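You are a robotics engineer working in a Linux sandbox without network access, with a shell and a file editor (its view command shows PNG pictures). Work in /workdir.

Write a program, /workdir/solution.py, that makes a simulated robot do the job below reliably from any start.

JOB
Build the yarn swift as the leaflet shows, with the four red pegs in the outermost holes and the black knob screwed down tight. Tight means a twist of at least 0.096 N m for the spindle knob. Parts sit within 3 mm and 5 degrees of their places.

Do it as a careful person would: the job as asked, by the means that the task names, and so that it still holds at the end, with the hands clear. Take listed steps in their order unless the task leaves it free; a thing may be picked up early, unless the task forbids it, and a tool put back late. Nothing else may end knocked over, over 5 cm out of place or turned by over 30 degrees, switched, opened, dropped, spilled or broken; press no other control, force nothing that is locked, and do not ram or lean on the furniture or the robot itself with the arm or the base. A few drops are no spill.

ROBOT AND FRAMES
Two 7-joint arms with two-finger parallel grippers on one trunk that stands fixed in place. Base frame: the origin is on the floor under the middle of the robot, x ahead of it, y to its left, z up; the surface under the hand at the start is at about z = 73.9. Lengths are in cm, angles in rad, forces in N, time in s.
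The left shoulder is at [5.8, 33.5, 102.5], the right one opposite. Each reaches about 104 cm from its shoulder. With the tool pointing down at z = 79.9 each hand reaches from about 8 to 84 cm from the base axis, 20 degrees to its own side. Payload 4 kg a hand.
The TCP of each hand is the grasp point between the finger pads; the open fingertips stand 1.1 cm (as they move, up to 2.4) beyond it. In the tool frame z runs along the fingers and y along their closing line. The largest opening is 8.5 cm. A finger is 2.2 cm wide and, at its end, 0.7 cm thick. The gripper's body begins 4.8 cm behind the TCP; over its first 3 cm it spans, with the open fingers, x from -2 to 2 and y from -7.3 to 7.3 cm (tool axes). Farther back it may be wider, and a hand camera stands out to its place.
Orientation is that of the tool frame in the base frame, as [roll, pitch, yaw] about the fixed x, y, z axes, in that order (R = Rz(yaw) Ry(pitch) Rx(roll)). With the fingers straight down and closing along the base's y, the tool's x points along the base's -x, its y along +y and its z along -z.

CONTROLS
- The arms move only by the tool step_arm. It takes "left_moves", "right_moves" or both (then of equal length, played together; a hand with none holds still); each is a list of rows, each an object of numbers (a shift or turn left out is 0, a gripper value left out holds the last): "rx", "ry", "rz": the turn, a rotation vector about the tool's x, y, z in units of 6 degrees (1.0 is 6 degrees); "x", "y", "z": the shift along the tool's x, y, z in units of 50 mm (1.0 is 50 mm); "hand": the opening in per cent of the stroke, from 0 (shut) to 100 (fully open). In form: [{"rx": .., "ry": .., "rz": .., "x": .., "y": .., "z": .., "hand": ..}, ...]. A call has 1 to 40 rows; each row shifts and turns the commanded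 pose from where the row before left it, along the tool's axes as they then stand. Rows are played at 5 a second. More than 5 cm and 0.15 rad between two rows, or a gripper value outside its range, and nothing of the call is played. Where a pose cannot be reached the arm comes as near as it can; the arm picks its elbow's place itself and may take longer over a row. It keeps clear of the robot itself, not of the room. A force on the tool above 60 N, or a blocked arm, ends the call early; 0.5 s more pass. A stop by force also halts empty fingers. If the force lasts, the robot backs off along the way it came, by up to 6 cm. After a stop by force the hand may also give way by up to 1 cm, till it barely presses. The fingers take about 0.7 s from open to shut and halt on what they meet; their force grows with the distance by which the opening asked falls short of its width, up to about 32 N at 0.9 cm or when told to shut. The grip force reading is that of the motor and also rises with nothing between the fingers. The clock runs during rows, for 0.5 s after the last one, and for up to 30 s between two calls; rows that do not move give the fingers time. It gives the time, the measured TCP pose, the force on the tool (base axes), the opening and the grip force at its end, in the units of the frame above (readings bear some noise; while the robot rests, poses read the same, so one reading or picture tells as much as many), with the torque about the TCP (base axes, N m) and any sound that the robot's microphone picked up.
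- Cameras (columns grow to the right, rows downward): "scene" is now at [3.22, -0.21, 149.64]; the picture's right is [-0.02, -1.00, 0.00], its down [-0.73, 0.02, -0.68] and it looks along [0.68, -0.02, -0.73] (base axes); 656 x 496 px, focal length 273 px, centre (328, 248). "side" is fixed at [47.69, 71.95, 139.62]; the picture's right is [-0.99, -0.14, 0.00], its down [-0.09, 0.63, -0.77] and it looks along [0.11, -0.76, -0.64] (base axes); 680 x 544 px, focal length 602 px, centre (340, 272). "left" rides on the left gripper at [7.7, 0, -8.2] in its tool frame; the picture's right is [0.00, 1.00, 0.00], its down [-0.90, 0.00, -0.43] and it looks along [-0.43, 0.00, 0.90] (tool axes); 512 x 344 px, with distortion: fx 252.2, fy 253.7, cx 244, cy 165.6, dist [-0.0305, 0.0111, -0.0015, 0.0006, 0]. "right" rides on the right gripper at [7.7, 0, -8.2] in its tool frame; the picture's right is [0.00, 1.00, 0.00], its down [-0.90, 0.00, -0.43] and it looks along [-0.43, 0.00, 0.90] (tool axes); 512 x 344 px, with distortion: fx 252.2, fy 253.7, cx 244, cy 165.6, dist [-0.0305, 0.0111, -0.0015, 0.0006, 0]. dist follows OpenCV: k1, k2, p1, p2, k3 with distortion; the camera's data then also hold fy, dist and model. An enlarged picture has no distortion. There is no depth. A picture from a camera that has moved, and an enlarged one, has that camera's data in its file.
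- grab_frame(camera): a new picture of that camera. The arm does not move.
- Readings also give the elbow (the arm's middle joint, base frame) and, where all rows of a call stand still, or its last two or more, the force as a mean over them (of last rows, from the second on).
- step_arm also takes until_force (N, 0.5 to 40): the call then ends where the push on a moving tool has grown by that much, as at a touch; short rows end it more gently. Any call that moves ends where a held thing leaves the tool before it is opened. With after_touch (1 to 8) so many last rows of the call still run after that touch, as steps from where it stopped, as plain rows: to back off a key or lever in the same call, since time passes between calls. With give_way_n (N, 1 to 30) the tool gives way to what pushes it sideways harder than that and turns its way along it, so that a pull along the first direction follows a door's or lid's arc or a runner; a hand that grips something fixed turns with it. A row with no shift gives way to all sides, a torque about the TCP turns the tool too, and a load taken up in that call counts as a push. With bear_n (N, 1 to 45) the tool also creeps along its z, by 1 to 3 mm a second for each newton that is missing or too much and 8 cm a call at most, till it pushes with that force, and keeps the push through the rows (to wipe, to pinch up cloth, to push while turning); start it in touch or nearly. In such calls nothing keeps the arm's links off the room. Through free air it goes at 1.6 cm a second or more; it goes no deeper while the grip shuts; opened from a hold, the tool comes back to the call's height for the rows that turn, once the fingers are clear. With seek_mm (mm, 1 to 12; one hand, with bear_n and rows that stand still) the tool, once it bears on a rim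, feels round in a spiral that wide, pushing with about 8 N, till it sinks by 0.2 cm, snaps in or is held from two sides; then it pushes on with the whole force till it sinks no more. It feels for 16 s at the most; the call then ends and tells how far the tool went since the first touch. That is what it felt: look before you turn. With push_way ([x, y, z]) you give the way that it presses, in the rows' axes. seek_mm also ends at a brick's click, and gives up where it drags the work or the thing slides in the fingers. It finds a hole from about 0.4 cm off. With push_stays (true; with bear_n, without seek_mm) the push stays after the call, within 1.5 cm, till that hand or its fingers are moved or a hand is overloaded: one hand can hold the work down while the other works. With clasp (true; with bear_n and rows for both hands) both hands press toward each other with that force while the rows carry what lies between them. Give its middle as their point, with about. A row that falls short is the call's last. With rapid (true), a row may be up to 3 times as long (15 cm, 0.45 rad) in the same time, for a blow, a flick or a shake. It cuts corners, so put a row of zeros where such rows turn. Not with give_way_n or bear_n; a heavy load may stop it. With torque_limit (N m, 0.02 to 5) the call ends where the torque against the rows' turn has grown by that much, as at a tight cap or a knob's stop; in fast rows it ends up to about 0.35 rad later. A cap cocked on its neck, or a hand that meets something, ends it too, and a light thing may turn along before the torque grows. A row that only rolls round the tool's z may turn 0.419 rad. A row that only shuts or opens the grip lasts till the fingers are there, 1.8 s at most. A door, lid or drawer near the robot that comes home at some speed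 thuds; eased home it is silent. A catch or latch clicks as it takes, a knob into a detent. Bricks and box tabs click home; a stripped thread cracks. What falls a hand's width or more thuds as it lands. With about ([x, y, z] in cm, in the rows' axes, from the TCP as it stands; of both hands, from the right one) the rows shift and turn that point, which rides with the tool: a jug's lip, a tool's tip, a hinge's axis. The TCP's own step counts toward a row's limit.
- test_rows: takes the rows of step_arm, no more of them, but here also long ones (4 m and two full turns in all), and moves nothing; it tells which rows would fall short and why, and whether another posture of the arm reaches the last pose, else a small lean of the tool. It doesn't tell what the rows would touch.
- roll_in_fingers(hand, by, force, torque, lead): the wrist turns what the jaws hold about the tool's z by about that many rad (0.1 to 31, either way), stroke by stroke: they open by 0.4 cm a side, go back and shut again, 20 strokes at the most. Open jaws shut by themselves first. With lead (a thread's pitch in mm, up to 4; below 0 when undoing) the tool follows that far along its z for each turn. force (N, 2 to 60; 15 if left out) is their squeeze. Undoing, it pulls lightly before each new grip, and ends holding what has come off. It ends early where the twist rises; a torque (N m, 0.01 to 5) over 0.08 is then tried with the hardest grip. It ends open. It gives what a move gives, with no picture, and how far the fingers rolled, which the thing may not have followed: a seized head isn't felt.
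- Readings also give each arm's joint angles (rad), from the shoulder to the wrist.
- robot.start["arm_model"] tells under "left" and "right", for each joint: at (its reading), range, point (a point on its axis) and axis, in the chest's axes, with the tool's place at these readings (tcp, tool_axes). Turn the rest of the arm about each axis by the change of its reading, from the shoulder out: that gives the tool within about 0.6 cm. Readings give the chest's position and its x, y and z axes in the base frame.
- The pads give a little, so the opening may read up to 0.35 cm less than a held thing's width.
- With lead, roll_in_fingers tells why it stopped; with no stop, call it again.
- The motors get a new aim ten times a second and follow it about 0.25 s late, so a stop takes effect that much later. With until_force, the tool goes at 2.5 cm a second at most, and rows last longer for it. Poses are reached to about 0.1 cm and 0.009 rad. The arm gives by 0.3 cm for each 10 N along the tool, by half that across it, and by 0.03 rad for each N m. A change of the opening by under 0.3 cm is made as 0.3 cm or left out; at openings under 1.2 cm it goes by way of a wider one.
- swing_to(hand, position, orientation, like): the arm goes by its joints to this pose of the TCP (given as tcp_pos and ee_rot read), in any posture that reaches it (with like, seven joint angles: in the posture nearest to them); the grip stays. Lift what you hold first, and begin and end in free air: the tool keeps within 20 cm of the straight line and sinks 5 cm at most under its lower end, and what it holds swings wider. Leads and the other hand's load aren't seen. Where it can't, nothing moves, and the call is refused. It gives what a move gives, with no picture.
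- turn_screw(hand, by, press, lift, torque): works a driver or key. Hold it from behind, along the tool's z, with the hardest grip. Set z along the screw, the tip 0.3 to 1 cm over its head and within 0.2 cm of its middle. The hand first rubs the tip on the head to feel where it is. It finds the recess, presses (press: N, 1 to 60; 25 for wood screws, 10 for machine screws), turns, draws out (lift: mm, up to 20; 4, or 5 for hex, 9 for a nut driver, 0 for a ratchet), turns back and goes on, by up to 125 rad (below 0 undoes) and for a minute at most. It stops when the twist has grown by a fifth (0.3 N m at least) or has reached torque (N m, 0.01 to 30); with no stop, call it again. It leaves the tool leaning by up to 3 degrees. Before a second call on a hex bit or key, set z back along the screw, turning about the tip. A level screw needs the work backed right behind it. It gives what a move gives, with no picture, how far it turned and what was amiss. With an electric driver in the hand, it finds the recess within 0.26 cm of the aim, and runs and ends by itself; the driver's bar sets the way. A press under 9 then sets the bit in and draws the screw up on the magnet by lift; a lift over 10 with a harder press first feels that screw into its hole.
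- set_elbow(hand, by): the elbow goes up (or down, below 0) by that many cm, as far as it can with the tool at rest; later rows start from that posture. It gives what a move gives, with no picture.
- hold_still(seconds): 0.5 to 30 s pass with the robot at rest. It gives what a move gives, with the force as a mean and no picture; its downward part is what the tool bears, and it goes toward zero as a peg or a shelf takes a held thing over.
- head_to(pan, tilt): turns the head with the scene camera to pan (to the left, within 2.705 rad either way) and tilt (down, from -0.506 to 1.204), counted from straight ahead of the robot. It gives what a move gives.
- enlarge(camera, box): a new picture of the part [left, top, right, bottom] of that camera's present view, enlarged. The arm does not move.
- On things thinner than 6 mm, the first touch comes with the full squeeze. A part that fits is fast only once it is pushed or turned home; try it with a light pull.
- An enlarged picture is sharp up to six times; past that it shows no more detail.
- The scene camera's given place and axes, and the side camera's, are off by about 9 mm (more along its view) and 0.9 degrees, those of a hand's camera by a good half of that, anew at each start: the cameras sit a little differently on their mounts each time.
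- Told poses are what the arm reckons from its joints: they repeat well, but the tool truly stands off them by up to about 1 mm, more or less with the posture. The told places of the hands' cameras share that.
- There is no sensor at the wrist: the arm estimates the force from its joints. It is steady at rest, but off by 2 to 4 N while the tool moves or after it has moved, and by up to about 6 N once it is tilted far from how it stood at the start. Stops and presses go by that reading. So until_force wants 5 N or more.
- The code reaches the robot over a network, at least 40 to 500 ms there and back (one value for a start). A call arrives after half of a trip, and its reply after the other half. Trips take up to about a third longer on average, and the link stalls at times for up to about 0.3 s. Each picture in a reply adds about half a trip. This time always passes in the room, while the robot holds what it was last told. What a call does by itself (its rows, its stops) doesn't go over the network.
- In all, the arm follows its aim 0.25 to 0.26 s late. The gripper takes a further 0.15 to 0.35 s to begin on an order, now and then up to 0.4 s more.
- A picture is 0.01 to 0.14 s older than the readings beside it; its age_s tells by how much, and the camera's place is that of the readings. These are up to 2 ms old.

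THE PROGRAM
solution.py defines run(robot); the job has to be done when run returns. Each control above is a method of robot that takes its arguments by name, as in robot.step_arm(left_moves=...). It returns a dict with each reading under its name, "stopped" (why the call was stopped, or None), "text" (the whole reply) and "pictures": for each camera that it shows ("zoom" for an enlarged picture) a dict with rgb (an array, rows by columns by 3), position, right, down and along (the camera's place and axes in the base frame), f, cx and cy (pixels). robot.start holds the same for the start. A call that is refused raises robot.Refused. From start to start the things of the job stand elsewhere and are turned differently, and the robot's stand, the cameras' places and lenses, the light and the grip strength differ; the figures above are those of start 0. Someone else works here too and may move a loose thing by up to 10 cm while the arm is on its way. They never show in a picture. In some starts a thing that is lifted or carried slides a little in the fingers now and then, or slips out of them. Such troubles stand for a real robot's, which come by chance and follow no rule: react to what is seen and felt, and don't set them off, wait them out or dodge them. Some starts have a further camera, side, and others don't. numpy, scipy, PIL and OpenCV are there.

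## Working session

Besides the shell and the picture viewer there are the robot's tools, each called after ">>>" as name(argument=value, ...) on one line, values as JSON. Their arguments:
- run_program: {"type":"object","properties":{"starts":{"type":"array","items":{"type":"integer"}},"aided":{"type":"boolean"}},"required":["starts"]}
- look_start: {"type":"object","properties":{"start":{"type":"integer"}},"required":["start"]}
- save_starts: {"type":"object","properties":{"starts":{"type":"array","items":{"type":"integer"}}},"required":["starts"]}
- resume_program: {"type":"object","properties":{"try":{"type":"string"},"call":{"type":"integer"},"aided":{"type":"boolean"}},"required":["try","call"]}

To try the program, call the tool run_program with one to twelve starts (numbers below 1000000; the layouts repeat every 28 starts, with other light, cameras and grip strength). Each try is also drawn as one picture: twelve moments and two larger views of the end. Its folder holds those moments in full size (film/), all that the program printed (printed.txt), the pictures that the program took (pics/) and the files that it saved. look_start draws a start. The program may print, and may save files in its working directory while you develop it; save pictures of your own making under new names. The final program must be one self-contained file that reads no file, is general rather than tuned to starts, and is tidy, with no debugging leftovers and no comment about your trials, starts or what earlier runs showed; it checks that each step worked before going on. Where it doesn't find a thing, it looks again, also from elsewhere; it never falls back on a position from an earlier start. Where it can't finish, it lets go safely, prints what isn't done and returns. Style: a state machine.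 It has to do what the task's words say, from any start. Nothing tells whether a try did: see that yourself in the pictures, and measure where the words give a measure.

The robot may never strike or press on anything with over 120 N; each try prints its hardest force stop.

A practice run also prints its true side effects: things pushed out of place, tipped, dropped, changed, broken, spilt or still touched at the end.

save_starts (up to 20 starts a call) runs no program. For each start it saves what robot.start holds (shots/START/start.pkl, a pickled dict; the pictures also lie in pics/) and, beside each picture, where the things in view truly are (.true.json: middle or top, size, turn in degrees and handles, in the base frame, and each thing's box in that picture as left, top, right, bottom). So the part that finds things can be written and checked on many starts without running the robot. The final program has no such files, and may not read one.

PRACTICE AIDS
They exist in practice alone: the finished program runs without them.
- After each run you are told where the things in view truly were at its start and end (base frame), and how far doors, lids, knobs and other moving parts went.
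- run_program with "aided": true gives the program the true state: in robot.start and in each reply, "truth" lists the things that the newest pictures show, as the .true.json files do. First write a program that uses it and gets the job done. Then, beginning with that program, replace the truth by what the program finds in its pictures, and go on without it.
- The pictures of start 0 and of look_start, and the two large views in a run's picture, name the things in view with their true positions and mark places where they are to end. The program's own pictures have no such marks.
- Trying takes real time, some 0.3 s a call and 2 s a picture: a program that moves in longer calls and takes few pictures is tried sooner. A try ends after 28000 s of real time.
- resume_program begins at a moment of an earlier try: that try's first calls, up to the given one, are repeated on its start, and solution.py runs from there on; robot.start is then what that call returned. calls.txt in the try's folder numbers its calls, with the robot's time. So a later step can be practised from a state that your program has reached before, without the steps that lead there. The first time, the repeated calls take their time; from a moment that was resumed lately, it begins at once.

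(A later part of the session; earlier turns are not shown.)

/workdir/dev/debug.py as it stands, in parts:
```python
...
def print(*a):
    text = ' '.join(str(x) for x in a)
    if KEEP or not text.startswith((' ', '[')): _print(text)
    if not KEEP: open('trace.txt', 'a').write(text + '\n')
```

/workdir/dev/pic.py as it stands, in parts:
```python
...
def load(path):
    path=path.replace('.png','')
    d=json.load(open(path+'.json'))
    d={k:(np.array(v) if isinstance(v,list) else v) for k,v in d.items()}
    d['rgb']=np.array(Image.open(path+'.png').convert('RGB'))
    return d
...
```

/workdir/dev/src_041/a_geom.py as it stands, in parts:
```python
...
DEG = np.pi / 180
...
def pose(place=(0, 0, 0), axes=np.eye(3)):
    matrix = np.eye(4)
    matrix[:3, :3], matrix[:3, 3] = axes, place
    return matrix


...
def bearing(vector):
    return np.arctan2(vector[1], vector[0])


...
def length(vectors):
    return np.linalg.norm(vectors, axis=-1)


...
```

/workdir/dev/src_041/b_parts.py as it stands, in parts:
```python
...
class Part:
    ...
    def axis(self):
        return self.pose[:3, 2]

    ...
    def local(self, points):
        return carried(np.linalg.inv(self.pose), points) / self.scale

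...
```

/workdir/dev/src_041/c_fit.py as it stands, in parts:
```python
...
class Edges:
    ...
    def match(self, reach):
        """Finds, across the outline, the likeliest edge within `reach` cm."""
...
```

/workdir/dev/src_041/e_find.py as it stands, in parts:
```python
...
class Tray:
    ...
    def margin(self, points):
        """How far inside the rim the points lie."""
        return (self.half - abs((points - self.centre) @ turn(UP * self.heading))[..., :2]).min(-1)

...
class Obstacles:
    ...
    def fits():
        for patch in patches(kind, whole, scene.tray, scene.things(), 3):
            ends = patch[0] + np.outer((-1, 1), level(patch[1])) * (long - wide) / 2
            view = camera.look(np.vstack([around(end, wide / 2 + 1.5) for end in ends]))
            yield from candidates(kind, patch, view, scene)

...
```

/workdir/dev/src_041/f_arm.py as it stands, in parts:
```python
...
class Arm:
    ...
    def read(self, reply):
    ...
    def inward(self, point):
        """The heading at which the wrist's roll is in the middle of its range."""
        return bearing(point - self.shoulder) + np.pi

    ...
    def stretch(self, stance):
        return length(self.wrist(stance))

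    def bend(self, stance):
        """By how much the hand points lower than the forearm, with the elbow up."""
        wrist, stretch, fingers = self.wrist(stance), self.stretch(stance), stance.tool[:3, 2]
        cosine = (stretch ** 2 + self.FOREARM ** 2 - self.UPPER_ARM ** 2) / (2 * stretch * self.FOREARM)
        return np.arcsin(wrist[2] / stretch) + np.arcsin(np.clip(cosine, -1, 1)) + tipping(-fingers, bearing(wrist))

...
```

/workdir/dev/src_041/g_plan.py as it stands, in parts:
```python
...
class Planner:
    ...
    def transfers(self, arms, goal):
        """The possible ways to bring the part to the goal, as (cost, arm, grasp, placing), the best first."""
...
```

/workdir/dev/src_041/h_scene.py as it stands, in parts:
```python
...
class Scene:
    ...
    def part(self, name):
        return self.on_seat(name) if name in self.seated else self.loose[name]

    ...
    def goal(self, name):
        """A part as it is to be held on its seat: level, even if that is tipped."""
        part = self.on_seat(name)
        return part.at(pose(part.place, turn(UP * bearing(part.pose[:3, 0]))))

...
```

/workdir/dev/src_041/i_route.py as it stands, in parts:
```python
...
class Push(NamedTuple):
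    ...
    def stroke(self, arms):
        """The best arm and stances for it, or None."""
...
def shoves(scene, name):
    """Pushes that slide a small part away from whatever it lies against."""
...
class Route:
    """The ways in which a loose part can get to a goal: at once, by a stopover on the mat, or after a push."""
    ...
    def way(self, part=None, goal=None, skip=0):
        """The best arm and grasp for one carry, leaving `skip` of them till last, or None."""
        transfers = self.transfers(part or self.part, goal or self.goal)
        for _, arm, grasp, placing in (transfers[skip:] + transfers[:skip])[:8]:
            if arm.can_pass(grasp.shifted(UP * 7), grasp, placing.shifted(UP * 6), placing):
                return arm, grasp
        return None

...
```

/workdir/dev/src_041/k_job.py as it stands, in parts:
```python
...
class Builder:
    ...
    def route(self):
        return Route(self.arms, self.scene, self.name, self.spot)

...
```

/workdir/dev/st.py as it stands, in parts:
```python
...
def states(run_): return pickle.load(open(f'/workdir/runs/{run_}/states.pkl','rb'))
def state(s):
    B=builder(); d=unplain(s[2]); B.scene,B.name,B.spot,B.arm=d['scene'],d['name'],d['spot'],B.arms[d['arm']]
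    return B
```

>>> run_program(starts=[170,171,176,178,181,182,184,185,172,173,177,180], aided=true)

```text
start 170: the program ran to its end; ended at 1463 s after 891 calls; force stops 0; side effects: none; picture: runs/041_start170/film.png
truly, at the start (base frame, cm): swift foot middle [65.1, -15.0, 78.9], turned -95.0 degrees; bearing collar middle [63.6, -41.2, 76.1], turned -52.0 degrees; pale swift arm middle [48.2, 0.0, 76.2], turned -95.0 degrees; dark swift arm middle [51.4, -32.8, 76.2], turned -95.0 degrees; red swift peg middle [66.3, 20.1, 79.9], turned -95.0 degrees; red swift peg middle [72.2, 19.6, 79.9], turned -95.0 degrees; red swift peg middle [65.8, 14.3, 79.9], turned -95.0 degrees; red swift peg middle [71.6, 13.8, 79.9], turned -95.0 degrees; spindle knob middle [59.1, -50.0, 76.8], turned 87.0 degrees; green project tray middle [59.2, -14.4, 75.8], turned -95.0 degrees
truly, at the end (base frame, cm): swift foot middle [63.0, -6.6, 78.9], turned -99.0 degrees; bearing collar middle [63.0, -6.6, 78.4], turned -54.0 degrees; pale swift arm middle [63.0, -6.6, 80.1], turned -56.0 degrees; dark swift arm middle [62.9, -6.6, 80.1], turned -146.0 degrees; red swift peg middle [79.0, 4.3, 84.1], turned -94.0 degrees; red swift peg middle [52.1, 9.6, 84.1], turned -97.0 degrees; red swift peg middle [46.8, -17.6, 84.1], turned -96.0 degrees; red swift peg middle [73.8, -22.8, 84.1], turned -96.0 degrees; spindle knob middle [63.0, -6.6, 82.6], turned 21.0 degrees
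INJECTED DROP foot at [62.6  -6.47 82.15] call 77
set_down: still held after the injected drop
INJECTED DROP knob at [ 61.75 -20.99  87.49] call 321
line_up: the knob is not in the hand
The yarn swift is built.

start 171: the program ran to its end; ended at 1174 s after 885 calls; force stops 0; side effects: none; picture: runs/041_start171/film.png
truly, at the start (base frame, cm): swift foot middle [62.7, -1.1, 78.6], turned -101.0 degrees; bearing collar middle [52.6, -25.6, 75.8], turned 77.0 degrees; pale swift arm middle [48.5, 20.9, 75.9], turned -101.0 degrees; dark swift arm middle [47.4, -17.5, 75.9], turned -101.0 degrees; red swift peg middle [67.2, 33.6, 79.6], turned -101.0 degrees; red swift peg middle [72.9, 32.5, 79.6], turned -101.0 degrees; red swift peg middle [66.1, 27.9, 79.6], turned -101.0 degrees; red swift peg middle [71.8, 26.8, 79.6], turned -101.0 degrees; spindle knob middle [61.8, -27.4, 76.5], turned 126.0 degrees; green project tray middle [56.8, 0.0, 75.5], turned -101.0 degrees
truly, at the end (base frame, cm): swift foot middle [62.7, -1.1, 78.6], turned -105.0 degrees; bearing collar middle [62.7, -1.1, 78.1], turned 71.0 degrees; pale swift arm middle [62.7, -1.1, 79.8], turned -67.0 degrees; dark swift arm middle [62.6, -1.2, 79.7], turned -158.0 degrees; red swift peg middle [70.2, -19.1, 83.7], turned 54.0 degrees; red swift peg middle [55.1, 16.7, 83.8], turned -169.0 degrees; red swift peg middle [80.6, 6.2, 83.7], turned -102.0 degrees; red swift peg middle [44.7, -8.6, 83.7], turned -170.0 degrees; spindle knob middle [62.7, -1.1, 82.3], turned 1.0 degrees
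INJECTED DROP pale at [53.4  15.99 87.43] call 154
line_up: the pale is not in the hand
INJECTED DROP dark at [ 51.07 -14.73  87.48] call 255
line_up: the dark is not in the hand
INJECTED DROP peg at [59.51 21.12 87.22] call 555
line_up: the peg is not in the hand
line_up: the peg is not in the hand
The yarn swift is built.

start 176: the program ran to its end; ended at 1118 s after 819 calls; force stops 0; side effects: none; picture: runs/041_start176/film.png
truly, at the start (base frame, cm): swift foot middle [61.1, -3.0, 78.4], turned -90.0 degrees; bearing collar middle [64.6, -30.4, 75.7], turned 114.0 degrees; pale swift arm middle [43.6, 15.1, 75.8], turned -90.0 degrees; dark swift arm middle [49.2, -21.0, 75.8], turned -90.0 degrees; red swift peg middle [59.0, 30.3, 79.4], turned -90.0 degrees; red swift peg middle [64.5, 30.3, 79.4], turned -90.0 degrees; red swift peg middle [58.9, 24.8, 79.4], turned -90.0 degrees; red swift peg middle [64.5, 24.7, 79.4], turned -90.0 degrees; spindle knob middle [60.3, -35.8, 76.4], turned 81.0 degrees; green project tray middle [55.1, -3.0, 75.4], turned -90.0 degrees
truly, at the end (base frame, cm): swift foot middle [61.0, -3.1, 78.4], turned -102.0 degrees; bearing collar middle [61.0, -3.1, 78.0], turned 102.0 degrees; pale swift arm middle [61.0, -3.1, 79.5], turned -58.0 degrees; dark swift arm middle [60.9, -3.0, 79.5], turned -148.0 degrees; red swift peg middle [76.6, 6.9, 83.3], turned -90.0 degrees; red swift peg middle [51.1, 12.6, 83.3], turned -91.0 degrees; red swift peg middle [45.3, -13.0, 83.3], turned -161.0 degrees; red swift peg middle [70.8, -18.8, 83.3], turned -91.0 degrees; spindle knob middle [61.0, -3.1, 81.9], turned -43.0 degrees
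INJECTED DROP pale at [43.51 18.36 86.86] call 150
line_up: the pale is not in the hand
INJECTED DROP knob at [ 60.41 -28.81  86.59] call 321
line_up: the knob is not in the hand
The yarn swift is built.

start 178: the program ran to its end; ended at 1235 s after 1120 calls; force stops 0; side effects: none; picture: runs/041_start178/film.png
truly, at the start (base frame, cm): swift foot middle [70.5, -3.6, 78.0], turned -94.0 degrees; bearing collar middle [66.3, -39.3, 75.3], turned -164.0 degrees; pale swift arm middle [54.3, 15.9, 75.4], turned -94.0 degrees; dark swift arm middle [57.4, -20.8, 75.4], turned -94.0 degrees; red swift peg middle [70.8, 30.0, 78.9], turned -94.0 degrees; red swift peg middle [76.4, 29.6, 78.9], turned -94.0 degrees; red swift peg middle [70.4, 24.4, 78.9], turned -94.0 degrees; red swift peg middle [75.9, 24.0, 78.9], turned -94.0 degrees; spindle knob middle [72.4, -34.9, 75.9], turned 28.0 degrees; green project tray middle [64.5, -3.1, 75.0], turned -94.0 degrees
truly, at the end (base frame, cm): swift foot middle [64.4, 9.0, 78.0], turned -92.0 degrees; bearing collar middle [64.3, 8.9, 77.5], turned -72.0 degrees; pale swift arm middle [64.3, 8.9, 79.1], turned -32.0 degrees; dark swift arm middle [64.3, 8.9, 79.1], turned 57.0 degrees; red swift peg middle [54.1, -6.7, 82.9], turned -115.0 degrees; red swift peg middle [48.6, 18.8, 82.9], turned -23.0 degrees; red swift peg middle [74.5, 24.5, 82.9], turned -55.0 degrees; red swift peg middle [80.2, -0.9, 82.9], turned -100.0 degrees; spindle knob middle [64.4, 9.0, 81.5], turned 76.0 degrees
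fetch: the collar is not in the hand
INJECTED DROP peg at [74.5  22.89 88.85] call 778
line_up: the peg is not in the hand
set_down: the peg is not in the hand
The yarn swift is built.

start 181: the program ran to its end; ended at 2536 s after 2449 calls; force stops 0; side effects: none; picture: runs/041_start181/film.png
truly, at the start (base frame, cm): swift foot middle [74.9, 20.9, 78.0], turned -78.0 degrees; bearing collar middle [77.1, -10.5, 75.1], turned 98.0 degrees; pale swift arm middle [53.0, 36.0, 75.2], turned -78.0 degrees; dark swift arm middle [67.0, -0.5, 75.2], turned -78.0 degrees; red swift peg middle [65.6, 55.4, 79.0], turned -78.0 degrees; red swift peg middle [71.4, 56.6, 79.0], turned -78.0 degrees; red swift peg middle [66.8, 49.6, 79.0], turned -78.0 degrees; red swift peg middle [72.6, 50.8, 79.0], turned -78.0 degrees; spindle knob middle [81.8, -5.4, 75.8], turned -54.0 degrees; green project tray middle [69.1, 19.7, 74.8], turned -78.0 degrees
truly, at the end (base frame, cm): swift foot middle [66.3, 30.8, 78.0], turned -88.0 degrees; bearing collar middle [66.3, 30.8, 77.5], turned 64.0 degrees; pale swift arm middle [66.4, 30.8, 79.2], turned 147.0 degrees; dark swift arm middle [66.4, 30.8, 79.2], turned -124.0 degrees; red swift peg middle [55.2, 14.5, 83.2], turned 119.0 degrees; red swift peg middle [90.3, 46.8, 74.7], turned -175.0 degrees; red swift peg middle [76.5, 47.1, 75.3], turned 3.0 degrees; red swift peg middle [77.6, 47.2, 83.2], turned 144.0 degrees; spindle knob middle [66.3, 30.8, 81.7], turned 173.0 degrees
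INJECTED DROP foot at [65.4  30.76 82.88] call 74
set_down: still held after the injected drop
INJECTED DROP collar at [75.14 -5.3  85.5 ] call 106
line_up: the collar is not in the hand
INJECTED DROP knob at [81.15 -5.07 86.31] call 353
line_up: the knob is not in the hand
line_up: the foot is not seen clearly
INJECTED DROP peg at [75.63 43.76 85.93] call 630
line_up: the peg is not in the hand
fetch: the peg is not in the hand
verify: the peg 2 is not seated
verify: the peg 3 is not seated
Not done: seating the peg 3, seating the peg 4

start 182: the program ran to its end; ended at 2968 s after 2593 calls; force stops 0; side effects: wj peg2 on the floor; picture: runs/041_start182/film.png
truly, at the start (base frame, cm): swift foot middle [64.4, 6.3, 78.4], turned -87.0 degrees; bearing collar middle [65.2, -16.9, 75.7], turned 122.0 degrees; pale swift arm middle [45.4, 24.0, 75.8], turned -87.0 degrees; dark swift arm middle [53.5, -13.1, 75.8], turned -87.0 degrees; red swift peg middle [60.3, 40.7, 79.4], turned -87.0 degrees; red swift peg middle [66.1, 41.1, 79.4], turned -87.0 degrees; red swift peg middle [60.6, 35.0, 79.4], turned -87.0 degrees; red swift peg middle [66.4, 35.3, 79.4], turned -87.0 degrees; spindle knob middle [68.9, -27.8, 76.3], turned 14.0 degrees; green project tray middle [58.4, 6.0, 75.3], turned -87.0 degrees
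truly, at the end (base frame, cm): swift foot middle [64.4, 6.4, 78.4], turned -98.0 degrees; bearing collar middle [64.4, 6.4, 78.0], turned 139.0 degrees; pale swift arm middle [64.3, 6.4, 79.6], turned -137.0 degrees; dark swift arm middle [64.3, 6.4, 79.7], turned 133.0 degrees; red swift peg middle [67.1, 38.8, 77.1], turned -83.0 degrees; red swift peg middle [162.4, -29.9, 1.2], turned -56.0 degrees; red swift peg middle [66.3, -2.9, 75.8], turned -43.0 degrees; red swift peg middle [77.6, -7.9, 82.2], turned -109.0 degrees; spindle knob middle [64.4, 6.4, 82.1], turned 50.0 degrees
line_up: the dark is not in the hand
INJECTED DROP peg at [61.4  38.93 89.46] call 437
line_up: the peg is not in the hand
fetch: the hand met something above the peg 3
fetch: the hand met something above the peg 3
verify: the peg 1 is not seated
verify: the peg 2 is not seated
verify: the peg 3 is not seated
fetch: the peg 1 is not where it was
Not done: seating the peg 2, seating the peg 3, seating the peg 4

start 184: the program ran to its end; ended at 2385 s after 2435 calls; force stops 0; side effects: none; picture: runs/041_start184/film.png
truly, at the start (base frame, cm): swift foot middle [63.0, 18.8, 78.3], turned -75.0 degrees; bearing collar middle [66.8, -16.5, 75.5], turned 149.0 degrees; pale swift arm middle [40.2, 32.8, 75.6], turned -75.0 degrees; dark swift arm middle [56.2, -3.0, 75.6], turned -75.0 degrees; red swift peg middle [51.8, 52.9, 79.4], turned -75.0 degrees; red swift peg middle [57.6, 54.4, 79.4], turned -75.0 degrees; red swift peg middle [53.3, 47.1, 79.4], turned -75.0 degrees; red swift peg middle [59.1, 48.7, 79.4], turned -75.0 degrees; spindle knob middle [71.6, -3.2, 76.2], turned 150.0 degrees; green project tray middle [57.2, 17.3,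 75.1], turned -75.0 degrees
truly, at the end (base frame, cm): swift foot middle [62.9, 18.7, 78.3], turned -85.0 degrees; bearing collar middle [62.9, 18.7, 77.9], turned -154.0 degrees; pale swift arm middle [62.8, 18.8, 79.5], turned 64.0 degrees; dark swift arm middle [62.8, 18.8, 79.5], turned 156.0 degrees; red swift peg middle [44.6, 26.8, 83.6], turned 32.0 degrees; red swift peg middle [54.5, 44.0, 75.6], turned 106.0 degrees; red swift peg middle [81.1, 10.8, 83.6], turned -17.0 degrees; red swift peg middle [71.4, 36.8, 83.6], turned -37.0 degrees; spindle knob middle [62.9, 18.7, 82.1], turned -162.0 degrees
INJECTED DROP peg at [66.77 26.87 89.7 ] call 594
line_up: the peg is not in the hand
Not done: seating the peg 4

start 185: the program ran to its end; ended at 1996 s after 1783 calls; force stops 0; side effects: none; picture: runs/041_start185/film.png
truly, at the start (base frame, cm): swift foot middle [70.0, 20.1, 77.6], turned -76.0 degrees; bearing collar middle [70.8, -6.3, 74.9], turned -32.0 degrees; pale swift arm middle [48.4, 33.7, 75.0], turned -76.0 degrees; dark swift arm middle [62.8, -0.5, 75.0], turned -76.0 degrees; red swift peg middle [59.8, 52.4, 78.5], turned -76.0 degrees; red swift peg middle [65.3, 53.7, 78.5], turned -76.0 degrees; red swift peg middle [61.1, 46.9, 78.5], turned -76.0 degrees; red swift peg middle [66.6, 48.3, 78.5], turned -76.0 degrees; spindle knob middle [72.6, -15.8, 75.5], turned 80.0 degrees
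truly, at the end (base frame, cm): swift foot middle [69.9, 20.2, 77.6], turned -76.0 degrees; bearing collar middle [69.9, 20.2, 77.1], turned -33.0 degrees; pale swift arm middle [69.9, 20.3, 78.7], turned -35.0 degrees; dark swift arm middle [69.9, 20.2, 78.7], turned 55.0 degrees; red swift peg middle [59.8, 52.4, 78.5], turned -76.0 degrees; red swift peg middle [65.3, 53.7, 78.5], turned -76.0 degrees; red swift peg middle [61.1, 46.9, 78.5], turned -76.0 degrees; red swift peg middle [66.6, 48.3, 78.5], turned -76.0 degrees; spindle knob middle [58.8, 17.6, 75.6], turned 89.0 degrees
INJECTED DROP collar at [69.86 10.66 85.  ] call 84
line_up: the collar is not in the hand
INJECTED DROP pale at [47.65 36.89 85.99] call 188
line_up: the pale is not in the hand
INJECTED DROP dark at [62.65  4.4  85.83] call 307
line_up: the dark is not in the hand
INJECTED DROP knob at [69.53 20.45 85.59] call 408
line_up: the knob is not in the hand
verify: the knob is not seated
Not done: seating the knob, seating the peg 1, seating the peg 2, seating the peg 3, seating the peg 4, tightening the knob

start 172: the program ran to its end; ended at 1534 s after 1285 calls; force stops 1, the hardest at 62 N; side effects: none; picture: runs/041_start172/film.png
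truly, at the start (base frame, cm): swift foot middle [62.0, -11.8, 78.2], turned -93.0 degrees; bearing collar middle [58.3, -34.3, 75.5], turned 38.0 degrees; pale swift arm middle [45.4, 7.6, 75.6], turned -93.0 degrees; dark swift arm middle [49.1, -29.3, 75.6], turned -93.0 degrees; red swift peg middle [61.8, 22.1, 79.1], turned -93.0 degrees; red swift peg middle [67.4, 21.8, 79.1], turned -93.0 degrees; red swift peg middle [61.5, 16.5, 79.1], turned -93.0 degrees; red swift peg middle [67.1, 16.2, 79.1], turned -93.0 degrees; spindle knob middle [53.4, -46.6, 76.1], turned -179.0 degrees; green project tray middle [56.0, -11.4, 75.1], turned -93.0 degrees
truly, at the end (base frame, cm): swift foot middle [55.5, 0.7, 78.2], turned -92.0 degrees; bearing collar middle [55.5, 0.7, 77.7], turned 48.0 degrees; pale swift arm middle [55.5, 0.6, 79.3], turned -149.0 degrees; dark swift arm middle [55.5, 0.7, 79.3], turned 122.0 degrees; red swift peg middle [65.3, -15.4, 83.1], turned -166.0 degrees; red swift peg middle [45.6, 16.6, 83.1], turned -139.0 degrees; red swift peg middle [71.6, 10.3, 83.2], turned -159.0 degrees; red swift peg middle [39.4, -9.1, 83.2], turned 133.0 degrees; spindle knob middle [55.5, 0.7, 81.7], turned -162.0 degrees
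seat: the collar sticks on the spindle
INJECTED DROP dark at [ 50.85 -15.45  86.59] call 354
line_up: the dark is not in the hand
fetch: the dark is not where it was
push: there is no way to bring the dark to its seat
INJECTED DROP peg at [46.36  3.59 86.87] call 788
line_up: the peg is not in the hand
The yarn swift is built.

start 173: the program ran to its end; ended at 1588 s after 1002 calls; force stops 0; side effects: none; picture: runs/041_start173/film.png
truly, at the start (base frame, cm): swift foot middle [64.7, -5.7, 78.3], turned -96.0 degrees; bearing collar middle [55.9, -27.9, 75.4], turned 155.0 degrees; pale swift arm middle [48.6, 15.4, 75.5], turned -96.0 degrees; dark swift arm middle [50.5, -23.4, 75.5], turned -96.0 degrees; red swift peg middle [66.5, 29.7, 79.3], turned -96.0 degrees; red swift peg middle [72.4, 29.1, 79.3], turned -96.0 degrees; red swift peg middle [65.8, 23.9, 79.3], turned -96.0 degrees; red swift peg middle [71.7, 23.2, 79.3], turned -96.0 degrees; spindle knob middle [57.6, -42.3, 76.1], turned 30.0 degrees; green project tray middle [58.7, -5.0, 75.1], turned -96.0 degrees
truly, at the end (base frame, cm): swift foot middle [59.1, 7.1, 78.3], turned -108.0 degrees; bearing collar middle [59.1, 7.1, 77.8], turned -157.0 degrees; pale swift arm middle [59.1, 7.1, 79.5], turned 107.0 degrees; dark swift arm middle [59.1, 7.1, 79.4], turned -163.0 degrees; red swift peg middle [77.9, 12.9, 83.5], turned -96.0 degrees; red swift peg middle [40.3, 1.3, 83.5], turned -97.0 degrees; red swift peg middle [53.4, 26.0, 83.5], turned 35.0 degrees; red swift peg middle [64.9, -11.7, 83.5], turned -156.0 degrees; spindle knob middle [59.1, 7.1, 82.0], turned -134.0 degrees
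INJECTED DROP pale at [50.64 16.93 86.68] call 189
line_up: the pale is not in the hand
INJECTED DROP dark at [ 50.1  -26.75  86.68] call 312
line_up: the dark is not in the hand
INJECTED DROP knob at [ 58.11 -22.53  86.79] call 411
line_up: the knob is not in the hand
line_up: the hand cannot set the knob down
INJECTED DROP peg at [53.84 15.05 86.95] call 662
line_up: the peg is not in the hand
The yarn swift is built.

start 177: the program ran to its end; ended at 2519 s after 2348 calls; force stops 0; side effects: none; picture: runs/041_start177/film.png
truly, at the start (base frame, cm): swift foot middle [74.4, 14.7, 77.2], turned -86.0 degrees; bearing collar middle [73.7, -16.5, 74.4], turned 155.0 degrees; pale swift arm middle [55.2, 32.4, 74.5], turned -86.0 degrees; dark swift arm middle [63.6, -4.7, 74.5], turned -86.0 degrees; red swift peg middle [70.1, 49.2, 78.2], turned -86.0 degrees; red swift peg middle [75.9, 49.5, 78.2], turned -86.0 degrees; red swift peg middle [70.5, 43.4, 78.2], turned -86.0 degrees; red swift peg middle [76.2, 43.8, 78.2], turned -86.0 degrees; spindle knob middle [71.8, -10.6, 75.1], turned 107.0 degrees; green project tray middle [68.4, 14.4, 74.1], turned -86.0 degrees
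truly, at the end (base frame, cm): swift foot middle [66.8, 24.6, 77.2], turned -87.0 degrees; bearing collar middle [66.8, 24.6, 76.7], turned 152.0 degrees; pale swift arm middle [66.9, 24.6, 78.4], turned 6.0 degrees; dark swift arm middle [66.9, 24.6, 78.3], turned 94.0 degrees; red swift peg middle [70.1, 49.2, 78.2], turned -86.0 degrees; red swift peg middle [68.2, 5.3, 82.3], turned -33.0 degrees; red swift peg middle [65.6, 43.8, 82.3], turned -32.0 degrees; red swift peg middle [86.1, 26.4, 82.3], turned -31.0 degrees; spindle knob middle [66.8, 24.6, 80.8], turned 13.0 degrees
INJECTED DROP pale at [60.02 31.46 85.86] call 183
line_up: the pale is not in the hand
INJECTED DROP dark at [63.51 -1.45 85.71] call 289
line_up: the dark is not in the hand
INJECTED DROP knob at [ 71.32 -10.25  81.33] call 390
line_up: the knob is not in the hand
Not done: seating the peg 4

start 180: the program ran to its end; ended at 1399 s after 864 calls; force stops 0; side effects: none; picture: runs/041_start180/film.png
truly, at the start (base frame, cm): swift foot middle [76.6, 15.4, 78.6], turned -82.0 degrees; bearing collar middle [76.8, -16.6, 75.9], turned -14.0 degrees; pale swift arm middle [56.1, 31.3, 76.0], turned -82.0 degrees; dark swift arm middle [67.5, -4.8, 76.0], turned -82.0 degrees; red swift peg middle [69.4, 49.3, 79.6], turned -82.0 degrees; red swift peg middle [75.1, 50.1, 79.6], turned -82.0 degrees; red swift peg middle [70.3, 43.6, 79.6], turned -82.0 degrees; red swift peg middle [76.0, 44.4, 79.6], turned -82.0 degrees; spindle knob middle [73.2, -10.5, 76.5], turned 112.0 degrees; green project tray middle [70.6, 14.5, 75.5], turned -82.0 degrees
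truly, at the end (base frame, cm): swift foot middle [67.4, 26.1, 78.6], turned -85.0 degrees; bearing collar middle [67.4, 26.0, 78.2], turned -18.0 degrees; pale swift arm middle [67.5, 26.1, 79.8], turned -54.0 degrees; dark swift arm middle [67.5, 26.1, 79.8], turned 37.0 degrees; red swift peg middle [52.1, 14.6, 83.7], turned -82.0 degrees; red swift peg middle [78.9, 10.6, 83.7], turned -82.0 degrees; red swift peg middle [82.8, 37.6, 83.7], turned -81.0 degrees; red swift peg middle [56.1, 41.6, 83.7], turned -81.0 degrees; spindle knob middle [67.4, 26.1, 82.3], turned 28.0 degrees
INJECTED DROP pale at [55.61 34.52 84.56] call 186
line_up: the pale is not in the hand
fetch: the knob is not in the hand
The yarn swift is built.
```

```bash
cd /workdir; cat > dev/seq.py <<'E'
"""seq.py RUN [from] [to]: compact state sequence"""
import sys,re
a=int(sys.argv[2]) if len(sys.argv)>2 else 0; b=int(sys.argv[3]) if len(sys.argv)>3 else 1e9
out=[];n=0
for l in open(f'/workdir/runs/{sys.argv[1]}/trace.txt'):
    m=re.match(r'\[(\d+)\] t=\S+ (\w+) (.*?) (left|right)(.*)',l)
    if m:
        n=int(m[1])
        if a<=n<=b and m[2] not in('SURVEY','CHOOSE','INSERT','SEAT'): out.append(f"{n}:{m[2].lower()}"+(f" {m[3].replace(' ','')}" if m[2] in('FETCH','DETOUR','VERIFY') else ''))
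    elif not l.startswith(' ') and a<=n<=b: out.append('!'+l.strip()[:60]+'!')
print(' '.join(out))
E
python3 dev/seq.py 041_start177 400 1400
```

```text
405:fetch knob 413:line_up 458:verify knob 474:tighten 504:fetch peg1 520:line_up 583:verify peg1 600:fetch peg2 611:line_up 674:verify peg2 691:fetch peg3 707:line_up 773:verify peg3 789:detour peg4 796:push 846:detour peg4 853:push 902:detour peg4 909:push 957:detour peg4 964:push 1014:detour peg4 1021:push 1069:detour peg4 1076:push 1124:detour peg4 1131:push 1180:detour peg4 1187:push 1235:detour peg4 1242:push 1290:detour peg4 1297:push 1346:detour peg4 1353:push
```

```bash
cd /workdir && python3 dev/seq.py 041_start184 500 1300; echo; python3 dev/seq.py 041_start185 380 700; echo; python3 dev/seq.py 041_start181 600; echo; python3 dev/seq.py 041_start182 400; cat dev/st.py
```

```text
557:verify peg2 575:fetch peg3 589:line_up !INJECTED DROP peg at [66.77 26.87 89.7 ] call 594! !line_up: the peg is not in the hand! 594:recover 611:fetch peg3 626:line_up 695:verify peg3 711:detour peg4 718:push 766:detour peg4 773:push 822:detour peg4 829:push 878:detour peg4 885:push 934:detour peg4 941:push 990:detour peg4 997:push 1049:detour peg4 1056:push 1105:detour peg4 1112:push 1161:detour peg4 1168:push 1217:detour peg4 1224:push 1271:detour peg4 1278:push

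395:fetch knob 403:line_up !INJECTED DROP knob at [69.53 20.45 85.59] call 408! !line_up: the knob is not in the hand! 408:recover 421:verify knob !verify: the knob is not seated! 426:recover 439:detour knob 456:fetch knob 464:set_down 489:detour knob 499:fetch knob 507:set_down 530:detour knob 540:fetch knob 547:set_down 570:detour knob 580:fetch knob 588:set_down 611:detour knob 621:fetch knob 628:set_down 652:detour knob 662:fetch knob 669:set_down 692:detour knob

615:fetch peg1 626:line_up !INJECTED DROP peg at [75.63 43.76 85.93] call 630! !line_up: the peg is not in the hand! 630:recover 654:fetch peg1 664:line_up 728:verify peg1 745:fetch peg2 760:line_up 845:verify peg2 862:fetch peg3 873:line_up 943:verify peg3 959:detour peg4 966:push 1023:detour peg4 1030:push 1090:detour peg4 1097:push 1147:detour peg4 1155:push 1217:detour peg4 1224:push 1280:detour peg4 1288:push 1338:detour peg4 1345:push 1396:detour peg4 1403:push 1452:detour peg4 1459:push 1514:detour peg4 1521:push 1570:detour peg4 1577:push 1626:detour peg4 1633:push 1695:detour peg4 1702:push 1760:fetch peg4 !fetch: the peg is not in the hand! 1768:recover 1782:verify peg2 !verify: the peg 2 is not seated! 1787:recover 1797:verify peg3 !verify: the peg 3 is not seated! 1804:recover 1819:fetch peg2 1826:line_up 1924:verify peg2 1940:detour peg4 1940:push 1990:detour peg4 1990:push 2038:detour peg4 2038:push 2089:detour peg4 2089:push 2143:detour peg4 2143:push 2194:detour peg4 2194:push 2245:detour peg4 2245:push 2297:detour peg4 2297:push 2349:detour peg4 2349:push 2400:detour peg4 2400:push !Not done: seating the peg 3, seating the peg 4!

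417:fetch peg1 432:line_up !INJECTED DROP peg at [61.4  38.93 89.46] call 437! !line_up: the peg is not in the hand! 437:recover 452:fetch peg1 468:line_up 538:verify peg1 555:fetch peg2 571:line_up 634:verify peg2 651:fetch peg3 !fetch: the hand met something above the peg 3! 663:recover 675:fetch peg3 !fetch: the hand met something above the peg 3! 681:recover 693:fetch peg3 702:line_up 761:line_up 821:verify peg3 837:detour peg4 844:push 894:detour peg4 901:push 951:detour peg4 958:push 1007:detour peg4 1014:push 1063:detour peg4 1070:push 1119:detour peg4 1126:push 1175:verify peg1 !verify: the peg 1 is not seated! 1182:recover 1191:verify peg2 !verify: the peg 2 is not seated! 1197:recover 1207:verify peg3 !verify: the peg 3 is not seated! 1213:recover 1240:fetch peg1 !fetch: the peg 1 is not where it was! 1246:recover 1270:fetch peg1 1277:line_up 1328:line_up 1376:line_up 1443:verify peg1 1459:detour peg2 1466:push 1517:detour peg2 1524:push 1573:detour peg2 1580:push 1628:detour peg2 1635:push 1685:verify peg1 1701:detour peg2 1708:push 1756:detour peg2 1763:push 1811:detour peg2 1818:push 1868:detour peg2 1875:push 1924:detour peg2 1931:push 1980:detour peg2 1987:push 2036:detour peg2 2043:push 2092:detour peg2 2099:push 2147:detour peg2 2154:push 2203:detour peg2 2210:push 2259:detour peg2 2266:push 2315:detour peg2 2322:push 2371:detour peg2 2378:push 2427:detour peg2 2434:push 2482:detour peg2 2489:push 2537:detour peg2 2544:push !Not done: seating the peg 2, seating the peg 3, seating the !
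"""exec me: state(run, call) -> Builder with the recorded state and a robot that can do nothing"""
exec(open('/workdir/dev/h.py').read()); np.set_printoptions(precision=2,suppress=True,linewidth=200)
_d=open('/workdir/dev/debug.py').read(); exec(_d[_d.index('def unplain'):_d.index('for _n in')])
class Dummy:
    Refused=KeyError
    start=pickle.load(open('/workdir/shots/0/start.pkl','rb'))
    def test_rows(s,**k): return {'text':'every row is in reach'}
def builder():
    B=Builder(Dummy()); B.calibrated=True
    for a in B.arms: a.stance=a.rest; a.camera.told=a.rest.tool@a.mount
    return B
def states(run_): return pickle.load(open(f'/workdir/runs/{run_}/states.pkl','rb'))
def state(s):
    B=builder(); d=unplain(s[2]); B.scene,B.name,B.spot,B.arm=d['scene'],d['name'],d['spot'],B.arms[d['arm']]
    return B
```

```bash
cd /workdir && awk '/^\[773\]/,/^\[902\]/' runs/041_start177/trace.txt | cut -c1-200 | head -50; python3 - <<'E'
exec(open('dev/st.py').read())
S=states('041_start177')
for s in S:
    if s[1]=='push' and s[0]<1300:
        B=state(s); sc=B.scene; r=B.route()
        print(s[0],'cross',round(sc.cross_heading/DEG),'peg',r.part.place,r.part.axis,'goal',r.goal.place,'transfers',len(r.transfers(r.part,r.goal)),'self',len(r.transfers(r.part,r.part)))
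E
```

```text
[773] t=1091.7 VERIFY peg 3 left
   [776] #322 __init__ r pale q0.95 moved [-0.15 -0.07 -0.09] err [-0.02  0.04 -0.09] tilt 0.3/0 dyaw -0.1
   watcher 38 cm, -20 deg
   [777] #323 height_of r peg q0.89 moved [-0.01  0.04  0.07] err [ 0.07  0.22 -0.07] tilt 0.1/0
   => height over seat 0.07
[777] t=1091.7 SURVEY peg 3 left
   [785] #324 sighting s pale q0.98 moved [-0.02 -0.05 -0.09] err [ 0.11  0.06 -0.08] tilt 0.2/0 dyaw -0.9
   [786] #325 sighting s dark q0.90 moved [-0.06 -0.12 -0.09] err [0.07 0.09 0.01] tilt 0.2/0 dyaw -0.0
   [789] #328 confirm s peg q0.83 moved [-0.02 -0.03  0.  ] err [ 3.63  2.57 -3.29] tilt 82.9/0
[789] t=1105.7 CHOOSE peg 3 left
[789] t=1105.7 DETOUR peg 4 left
   [793] #329 sight l peg q0.18 moved [0.03 0.03 0.05] err [ 3.68  2.63 -3.24] tilt 83.6/0
[796] t=1118.2 PUSH peg 4 left
[836] t=1152.1 SURVEY peg 4 left
   [841] #330 sighting s pale q0.98 moved [-0.07 -0.14 -0.01] err [ 0.06  0.07 -0.01] tilt 0.1/0 dyaw -0.6
   [842] #331 sighting s dark q0.94 moved [ 0.04 -0.08 -0.2 ] err [ 0.17  0.13 -0.1 ] tilt 0.2/0 dyaw -0.5
   [846] #335 confirm s peg q0.84 moved [-0.02 -0.03  0.  ] err [ 3.63  2.57 -3.29] tilt 82.9/0
[846] t=1158.0 CHOOSE peg 4 left
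[846] t=1158.0 DETOUR peg 4 left
   [850] #336 sight l peg q0.19 moved [ 0.03 -0.76 -0.02] err [ 3.68  1.84 -3.32] tilt 82.9/0
[853] t=1170.9 PUSH peg 4 left
[892] t=1203.2 SURVEY peg 4 left
   [897] #337 sighting s pale q0.99 moved [-0.05 -0.09 -0.09] err [ 0.08  0.12 -0.09] tilt 0.2/0 dyaw 0.0
   [898] #338 sighting s dark q0.88 moved [-0.07 -0.13 -0.09] err [0.05 0.08 0.01] tilt 0.2/0 dyaw 0.1
   [902] #342 confirm s peg q0.83 moved [-0.02 -0.03  0.  ] err [ 3.63  2.57 -3.3 ] tilt 82.9/0
[902] t=1208.5 CHOOSE peg 4 left
796 cross 130 peg [70.29 49.28 74.39] [0.8  0.58 0.12] goal [54.55 39.43 78.03] transfers 0 self 0
853 cross 54 peg [70.29 49.28 74.39] [0.8  0.58 0.12] goal [78.12 40.35 78.03] transfers 0 self 0
909 cross 129 peg [70.29 49.28 74.39] [0.8  0.58 0.12] goal [54.82 39.65 78.03] transfers 0 self 0
964 cross 82 peg [70.29 49.28 74.39] [0.8  0.58 0.12] goal [69.45 43.78 78.03] transfers 0 self 0
1021 cross 9 peg [70.29 49.28 74.39] [0.8  0.58 0.12] goal [85.91 27.81 78.03] transfers 0 self 0
1076 cross -81 peg [70.29 49.28 74.39] [0.8  0.58 0.12] goal [69.93  5.71 78.03] transfers 0 self 0
1131 cross 9 peg [70.29 49.28 74.39] [0.8  0.58 0.12] goal [85.9  27.83 78.03] transfers 0 self 0
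1187 cross 100 peg [70.29 49.28 74.39] [0.8  0.58 0.12] goal [63.67 43.66 78.03] transfers 0 self 0
1242 cross 205 peg [70.29 49.28 74.39] [0.8  0.58 0.12] goal [49.48 16.63 78.03] transfers 0 self 0
1297 cross 159 peg [70.29 49.28 74.39] [0.8  0.58 0.12] goal [49.03 31.75 78.03] transfers 0 self 0
```

```bash
cd /workdir && grep -n "candidates . peg" runs/041_start177/trace.txt | cut -c1-170 | head -20; cat > dev/ps.py <<'E'
"""ps.py RUN FROM TO: belief and truth of the part at each push/detour"""
exec(open('/workdir/dev/st.py').read())
run_=sys.argv[1]; F=pickle.load(open(f'/workdir/runs/{run_}/fits.pkl','rb'))
for s in states(run_):
    if s[1] in (sys.argv[4:] or ['push']) and int(sys.argv[2])<=s[0]<=int(sys.argv[3]):
        B=state(s); sc=B.scene; r=B.route(); T=[f for f in F if f['n']<=s[0]][-1]['truth']
        t=min((t for t in T if r.part.kind in t['name']),key=lambda t:length(r.part.middle-t['centre']),default=None)
        print(s[0],'cross',round(sc.cross_heading/DEG),r.part.middle,r.part.axis,'true',t and (t['centre'],t['tilt']),'to goal',len(r.transfers(r.part,r.goal)),'self',len(r.transfers(r.part,r.part)),'spot',B.spot and (B.spot.middle,B.spot.axis))
E
python3 dev/ps.py 041_start184 0 1000; python3 dev/ps.py 041_start181 0 1250;  python3 dev/ps.py 041_start182 0 1150; python3 dev/ps.py 041_start185 440 600 fetch
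```

```text
16:   [59] #44 candidates s peg q0.76 moved [-1.03 -0.74 -0.56] err [ 0.63  0.44 -0.65] tilt 0.0/0
17:   [60] #45 candidates s peg q0.77 moved [-0.88 -0.59 -0.52] err [ 0.58  0.4  -0.61] tilt 0.0/0
18:   [61] #46 candidates s peg q0.77 moved [-1.17 -0.82 -0.59] err [ 0.76  0.36 -0.68] tilt 0.0/0
19:   [62] #47 candidates s peg q0.70 moved [ 0.04 -0.04 -0.07] err [ 0.19  0.06 -0.16] tilt 0.0/0
20:   [62] #48 candidates s peg q0.76 moved [0.32 0.19 0.16] err [-2.    2.41 -3.45] tilt 83.1/0
21:   [62] #49 candidates s peg q0.57 moved [0.42 0.25 0.2 ] err [-1.91  2.47 -3.41] tilt 97.2/0
718 cross 137 [54.4  44.05 75.57] [-0.97 -0.24  0.01] true ([54.5, 44.0, 75.6], 90) to goal 0 self 0 spot None
773 cross 122 [54.44 44.07 75.66] [-0.97 -0.23  0.04] true ([54.5, 44.0, 75.6], 90) to goal 0 self 0 spot None
829 cross 61 [54.4  44.06 75.67] [-0.97 -0.23  0.04] true ([54.5, 44.0, 75.6], 90) to goal 0 self 0 spot None
885 cross -26 [54.4  44.07 75.68] [-0.97 -0.23  0.04] true ([54.5, 44.0, 75.6], 90) to goal 0 self 0 spot None
941 cross -116 [54.42 44.06 75.7 ] [-0.97 -0.23  0.05] true ([54.5, 44.0, 75.6], 90) to goal 0 self 0 spot None
997 cross -26 [54.42 44.06 75.73] [-0.97 -0.23  0.06] true ([54.5, 44.0, 75.6], 90) to goal 0 self 0 spot None
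966 cross 129 [76.97 47.48 75.35] [-0.08  1.    0.02] true ([76.9, 47.5, 75.3], 90) to goal 0 self 0 spot None
1030 cross 41 [77.   47.51 75.38] [-0.08  1.    0.02] true ([76.9, 47.5, 75.3], 90) to goal 0 self 0 spot None
1097 cross 71 [77.01 47.52 75.39] [-0.08  1.    0.01] true ([76.9, 47.5, 75.3], 90) to goal 0 self 0 spot None
1155 cross 131 [77.   47.5  75.34] [-0.08  1.   -0.01] true ([76.9, 47.5, 75.3], 90) to goal 0 self 0 spot None
1224 cross 70 [76.99 47.49 75.39] [-0.08  1.    0.  ] true ([76.9, 47.5, 75.3], 90) to goal 0 self 0 spot None
844 cross 123 [68.88 40.13 75.41] [ 0.99  0.13 -0.06] true ([67.2, 38.8, 77.1], 92) to goal 0 self 0 spot None
901 cross 61 [68.88 40.13 75.41] [ 0.99  0.13 -0.06] true ([67.2, 38.8, 77.1], 92) to goal 0 self 0 spot None
958 cross 123 [68.88 40.13 75.41] [ 0.99  0.13 -0.06] true ([67.2, 38.8, 77.1], 92) to goal 0 self 0 spot None
1014 cross 184 [68.88 40.13 75.41] [ 0.99  0.13 -0.06] true ([67.2, 38.8, 77.1], 92) to goal 0 self 0 spot None
1070 cross 111 [68.88 40.13 75.41] [ 0.99  0.13 -0.06] true ([67.2, 38.8, 77.1], 92) to goal 0 self 0 spot None
1126 cross 35 [68.88 40.13 75.41] [ 0.99  0.13 -0.06] true ([67.2, 38.8, 77.1], 92) to goal 0 self 0 spot None
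456 cross 145 [71.62 17.59 81.2 ] [ 0.45 -0.89  0.06] true ([71.6, 17.6, 81.1], 90) to goal 12 self 16 spot (array([58.56, 17.59, 75.53]), array([0.99, 0.  , 0.14]))
499 cross 145 [58.71 17.63 75.61] [ 1.    0.02 -0.  ] true ([58.7, 17.6, 75.6], 90) to goal 24 self 28 spot (array([58.56, 17.59, 75.53]), array([0.99, 0.  , 0.14]))
540 cross 145 [58.68 17.63 75.62] [ 1.    0.04 -0.01] true ([58.7, 17.6, 75.6], 90) to goal 24 self 28 spot (array([58.56, 17.59, 75.53]), array([0.99, 0.  , 0.14]))
580 cross 145 [58.81 17.65 75.63] [ 1.    0.02 -0.02] true ([58.8, 17.6, 75.6], 90) to goal 24 self 28 spot (array([58.56, 17.59, 75.53]), array([0.99, 0.  , 0.14]))
```

```bash
cd /workdir && awk '/^\[477\]|^\[478\]|^\[479\]|^\[480\]|^\[481\]/,/^\[507\]/' runs/041_start185/trace.txt | cut -c1-210 | head -36; python3 - <<'E'
exec(open('dev/st.py').read())
S=states('041_start185')
s=[s for s in S if s[0]==489][0]
B=state(s); r=B.route()
for c,arm,g,p in r.transfers(r.part,r.goal): print('%.1f'%c,arm.side,'h %.0f l %.0f bend %.0f str %.0f'%((g.heading-arm.inward(g.place))/DEG,g.lean/DEG,arm.bend(g)/DEG,arm.stretch(g)),'-> h %.0f l %.0f bend %.0f str %.0f'%((p.heading-arm.inward(p.place))/DEG,p.lean/DEG,arm.bend(p)/DEG,arm.stretch(p)))
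E
```

```text
[479] t=557.7 SURVEY knob left spot [57.16 17.59 75.34] axis [0.99 0.   0.14]
   [484] #242 sighting s pale q0.99 moved [-0.05  0.16  0.01] err [ 0.02 -0.04 -0.07] tilt 0.3/0 dyaw -0.0
   [487] #245 confirm s peg q0.75 moved [ 0.02  0.01 -0.  ] err [ 0.27  0.3  -0.22] tilt 0.0/0
   [488] #246 confirm s peg q0.74 moved [-0.02 -0.02  0.02] err [ 0.32  0.25 -0.21] tilt 0.0/0
   [489] #247 confirm s peg q0.72 moved [-0.03 -0.01  0.01] err [ 0.25  0.19 -0.21] tilt 0.0/0
[489] t=563.9 CHOOSE knob left spot [57.16 17.59 75.34] axis [0.99 0.   0.14]
[489] t=563.9 DETOUR knob left
   [493] #248 sight l knob q0.83 moved [-0.05  0.02 -0.41] err [-0.02  0.03 -0.35] tilt 90.0/90
[499] t=575.9 FETCH knob left spot [57.16 17.59 75.34] axis [0.99 0.   0.14]
   grasp left [59.33 17.64 77.25] h17 l0
   [505] #249 sight l knob q0.93 moved [ 0.01 -0.07  0.05] err [ 0.02 -0.04  0.06] tilt 88.2/90
[507] t=589.8 SET_DOWN knob left spot [57.16 17.59 75.34] axis [0.99 0.   0.14]
0.8 left h 17 l 0 bend 48 str 56 -> h 17 l -5 bend 38 str 53
1.1 left h 17 l 5 bend 56 str 59 -> h 16 l -0 bend 47 str 55
1.1 left h 17 l -5 bend 39 str 53 -> h 17 l -10 bend 29 str 50
1.6 left h 17 l -10 bend 30 str 50 -> h 17 l -15 bend 20 str 47
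2.0 right h -43 l -10 bend 66 str 70 -> h -44 l -15 bend 57 str 68
2.0 left h 17 l 10 bend 65 str 61 -> h 16 l 5 bend 55 str 58
2.8 right h -43 l -15 bend 58 str 68 -> h -44 l -20 bend 49 str 66
3.8 right h -43 l -20 bend 50 str 66 -> h -44 l -25 bend 42 str 64
3.8 left h 17 l 15 bend 74 str 64 -> h 16 l 10 bend 64 str 61
4.4 left h 17 l -15 bend 21 str 48 -> h 17 l -20 bend 11 str 45
5.0 right h -43 l -25 bend 42 str 64 -> h -44 l -30 bend 35 str 63
6.5 left h 17 l 20 bend 83 str 66 -> h 16 l 15 bend 73 str 64
6.6 right h -44 l -30 bend 36 str 63 -> h -44 l -35 bend 29 str 61
7.4 left h 17 l -20 bend 12 str 45 -> h 17 l -25 bend 2 str 42
8.3 right h -44 l -35 bend 29 str 61 -> h -44 l -40 bend 22 str 60
8.6 left h 17 l -25 bend 3 str 43 -> h 17 l -30 bend -8 str 40
10.1 left h 17 l -30 bend -6 str 40 -> h 17 l -35 bend -18 str 38
10.3 right h -44 l -40 bend 22 str 60 -> h -44 l -45 bend 16 str 59
11.9 left h 17 l -35 bend -16 str 38 -> h 17 l -40 bend -28 str 36
13.9 left h 17 l -40 bend -27 str 36 -> h 17 l -45 bend -39 str 34
14.6 right h -44 l -45 bend 16 str 59 -> h -44 l -50 bend 9 str 58
16.2 left h 17 l -45 bend -37 str 34 -> h 17 l -50 bend -49 str 33
18.7 left h 17 l -50 bend -48 str 33 -> h 17 l -55 bend -60 str 32
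19.1 right h -44 l -50 bend 9 str 58 -> h -44 l -55 bend 3 str 58
21.5 left h 17 l -55 bend -58 str 32 -> h 17 l -60 bend -71 str 31
21.9 right h -44 l -55 bend 3 str 58 -> h -45 l -60 bend -4 str 58
```

```bash
cd /workdir && for k in knob peg collar; do echo $k; grep -hE " (sight|candidates|confirm) . $k " runs/0{27,30,41}_*/trace.txt | sed -E 's/.*tilt [0-9.]+\/([0-9]+).*/\1/' | sort -n | uniq -c | awk '$2>20{printf "%s:%s ", $2,$1}'; echo; done; sed -n 1,40p src/b_parts.py; python3 - <<'E'
exec(open('dev/st.py').read())
for run_,n in (('041_start184',885),('041_start181',1030)):
    s=[s for s in states(run_) if s[0]==n and s[1]=='push'][0]
    B=state(s); r=B.route(); sc=B.scene
    print(run_,'block',sc.block.place,'peg in block frame',sc.block.local(r.part.middle),r.part.axis@sc.block.pose[:3,:3],'margin',sc.tray.margin(r.part.shape).min())
    for p in shoves(sc,B.name):
        rr=Route(B.arms,p.scenes[-1],B.name)
        print(' shove',round(bearing((p.path[-1]-p.path[0])@sc.block.pose[:3,:3])/DEG),p.path[0],bool(p.stroke(B.arms)),bool(rr.way()),len(rr.transfers(rr.part,rr.part)))
E
```

```text
knob
72:13 73:4 90:119 180:4 
peg
86:9 89:4 90:442 91:55 92:43 102:4 107:21 
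collar



# ---------------------------------------------------------------- the kit, at its nominal size

BAR_LENGTH, BAR_WIDTH, BAR_HEIGHT = 42.0, 3.05, 1.72
HOLE_PLACES, HOLE_RADIUS, BORE_RADIUS, NOTCH = (11.46, 15.28, 19.1), 0.508, 0.468, 1.6
FOOT_RADIUS, FOOT_HEIGHT, SPINDLE_TOP = 7.17, 2.26, 6.98
COLLAR_HEIGHT, KNOB_HEIGHT, PEG_HEIGHT, TENON = 1.52, 2.89, 8.56, 1.23
BLOCK_HALF, BLOCK_HEIGHT = 5.25, 1.4

# Turned parts: convex pieces, each a list of (radius, height) from the bottom up.
PROFILES = {
    "foot": [[(FOOT_RADIUS, 0.58), (FOOT_RADIUS, 1.86), (6.8, FOOT_HEIGHT)],
             [(0.38, FOOT_HEIGHT), (0.38, SPINDLE_TOP)]],
    "collar": [[(1.585, 0), (1.63, 0.05), (1.63, 1.47), (1.585, COLLAR_HEIGHT)]],
    "knob": [[(1.04, 0), (1.04, 1.53)], [(1.58, 1.53), (1.58, 2.6), (1.31, KNOB_HEIGHT)]],
    "peg": [[(0.35, 0), (0.48, 0.15), (0.48, TENON)], [(0.868, TENON), (0.727, 7.2)],
            [(0.727, 7.2), (0.895, 7.62), (0.858, 8.16), (0.49, PEG_HEIGHT)]],
}


class Part:
    """One thing of the kit; its origin is the middle of its underside."""
    overturned = False
    likely, clear = 0.53, 0.72  # shares of its outline that have to show for it to be found, and to leave no doubt

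    def __init__(self, kind, placed, scale):
        self.kind, self.pose, self.scale = kind, placed, scale
        self.quality = 0.0

    @property
    def place(self):
        return self.pose[:3, 3]

    @property
    def axis(self):
        return self.pose[:3, 2]

    @property
    def middle(self):
041_start184 block [55.57 51.03 74.64] peg in block frame [-2.83 -6.16  1.  ] [-1.    0.03  0.04] margin 7.158694348845797
 shove -152 [58.92 48.37 74.89] False False 18
 shove -152 [58.3  49.02 74.89] False False 18
 shove -152 [59.54 47.72 74.89] False False 18
 shove -122 [55.75 48.64 74.89] False False 19
 shove -122 [54.88 48.89 74.89] False False 19
 shove -122 [56.61 48.38 74.89] False False 19
 shove -92 [53.66 47.12 74.89] False False 18
 shove -92 [52.79 46.9  74.89] False False 18
 shove -92 [54.54 47.33 74.89] False False 18
 shove -62 [50.96 47.69 74.89] False True 17
 shove -62 [50.3  47.07 74.89] False True 17
 shove -62 [51.61 48.31 74.89] False True 17
 shove -32 [48.35 45.86 74.89] False True 16
 shove -32 [48.09 44.99 74.89] False True 16
 shove -32 [48.6  46.72 74.89] False True 16
041_start181 block [70.17 51.96 74.36] peg in block frame [ 5.64 -5.49  0.98] [0.12 0.99 0.02] margin 1.649192936320576
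 shove -67 [73.45 52.7  74.67] False False 0
 shove -67 [72.71 52.19 74.67] False False 0
 shove -67 [74.2  53.2  74.67] False False 0
 shove -7 [73.88 47.27 75.06] False False 0
 shove -7 [73.95 46.37 75.06] False False 0
 shove -7 [73.81 48.17 75.06] False False 0
```

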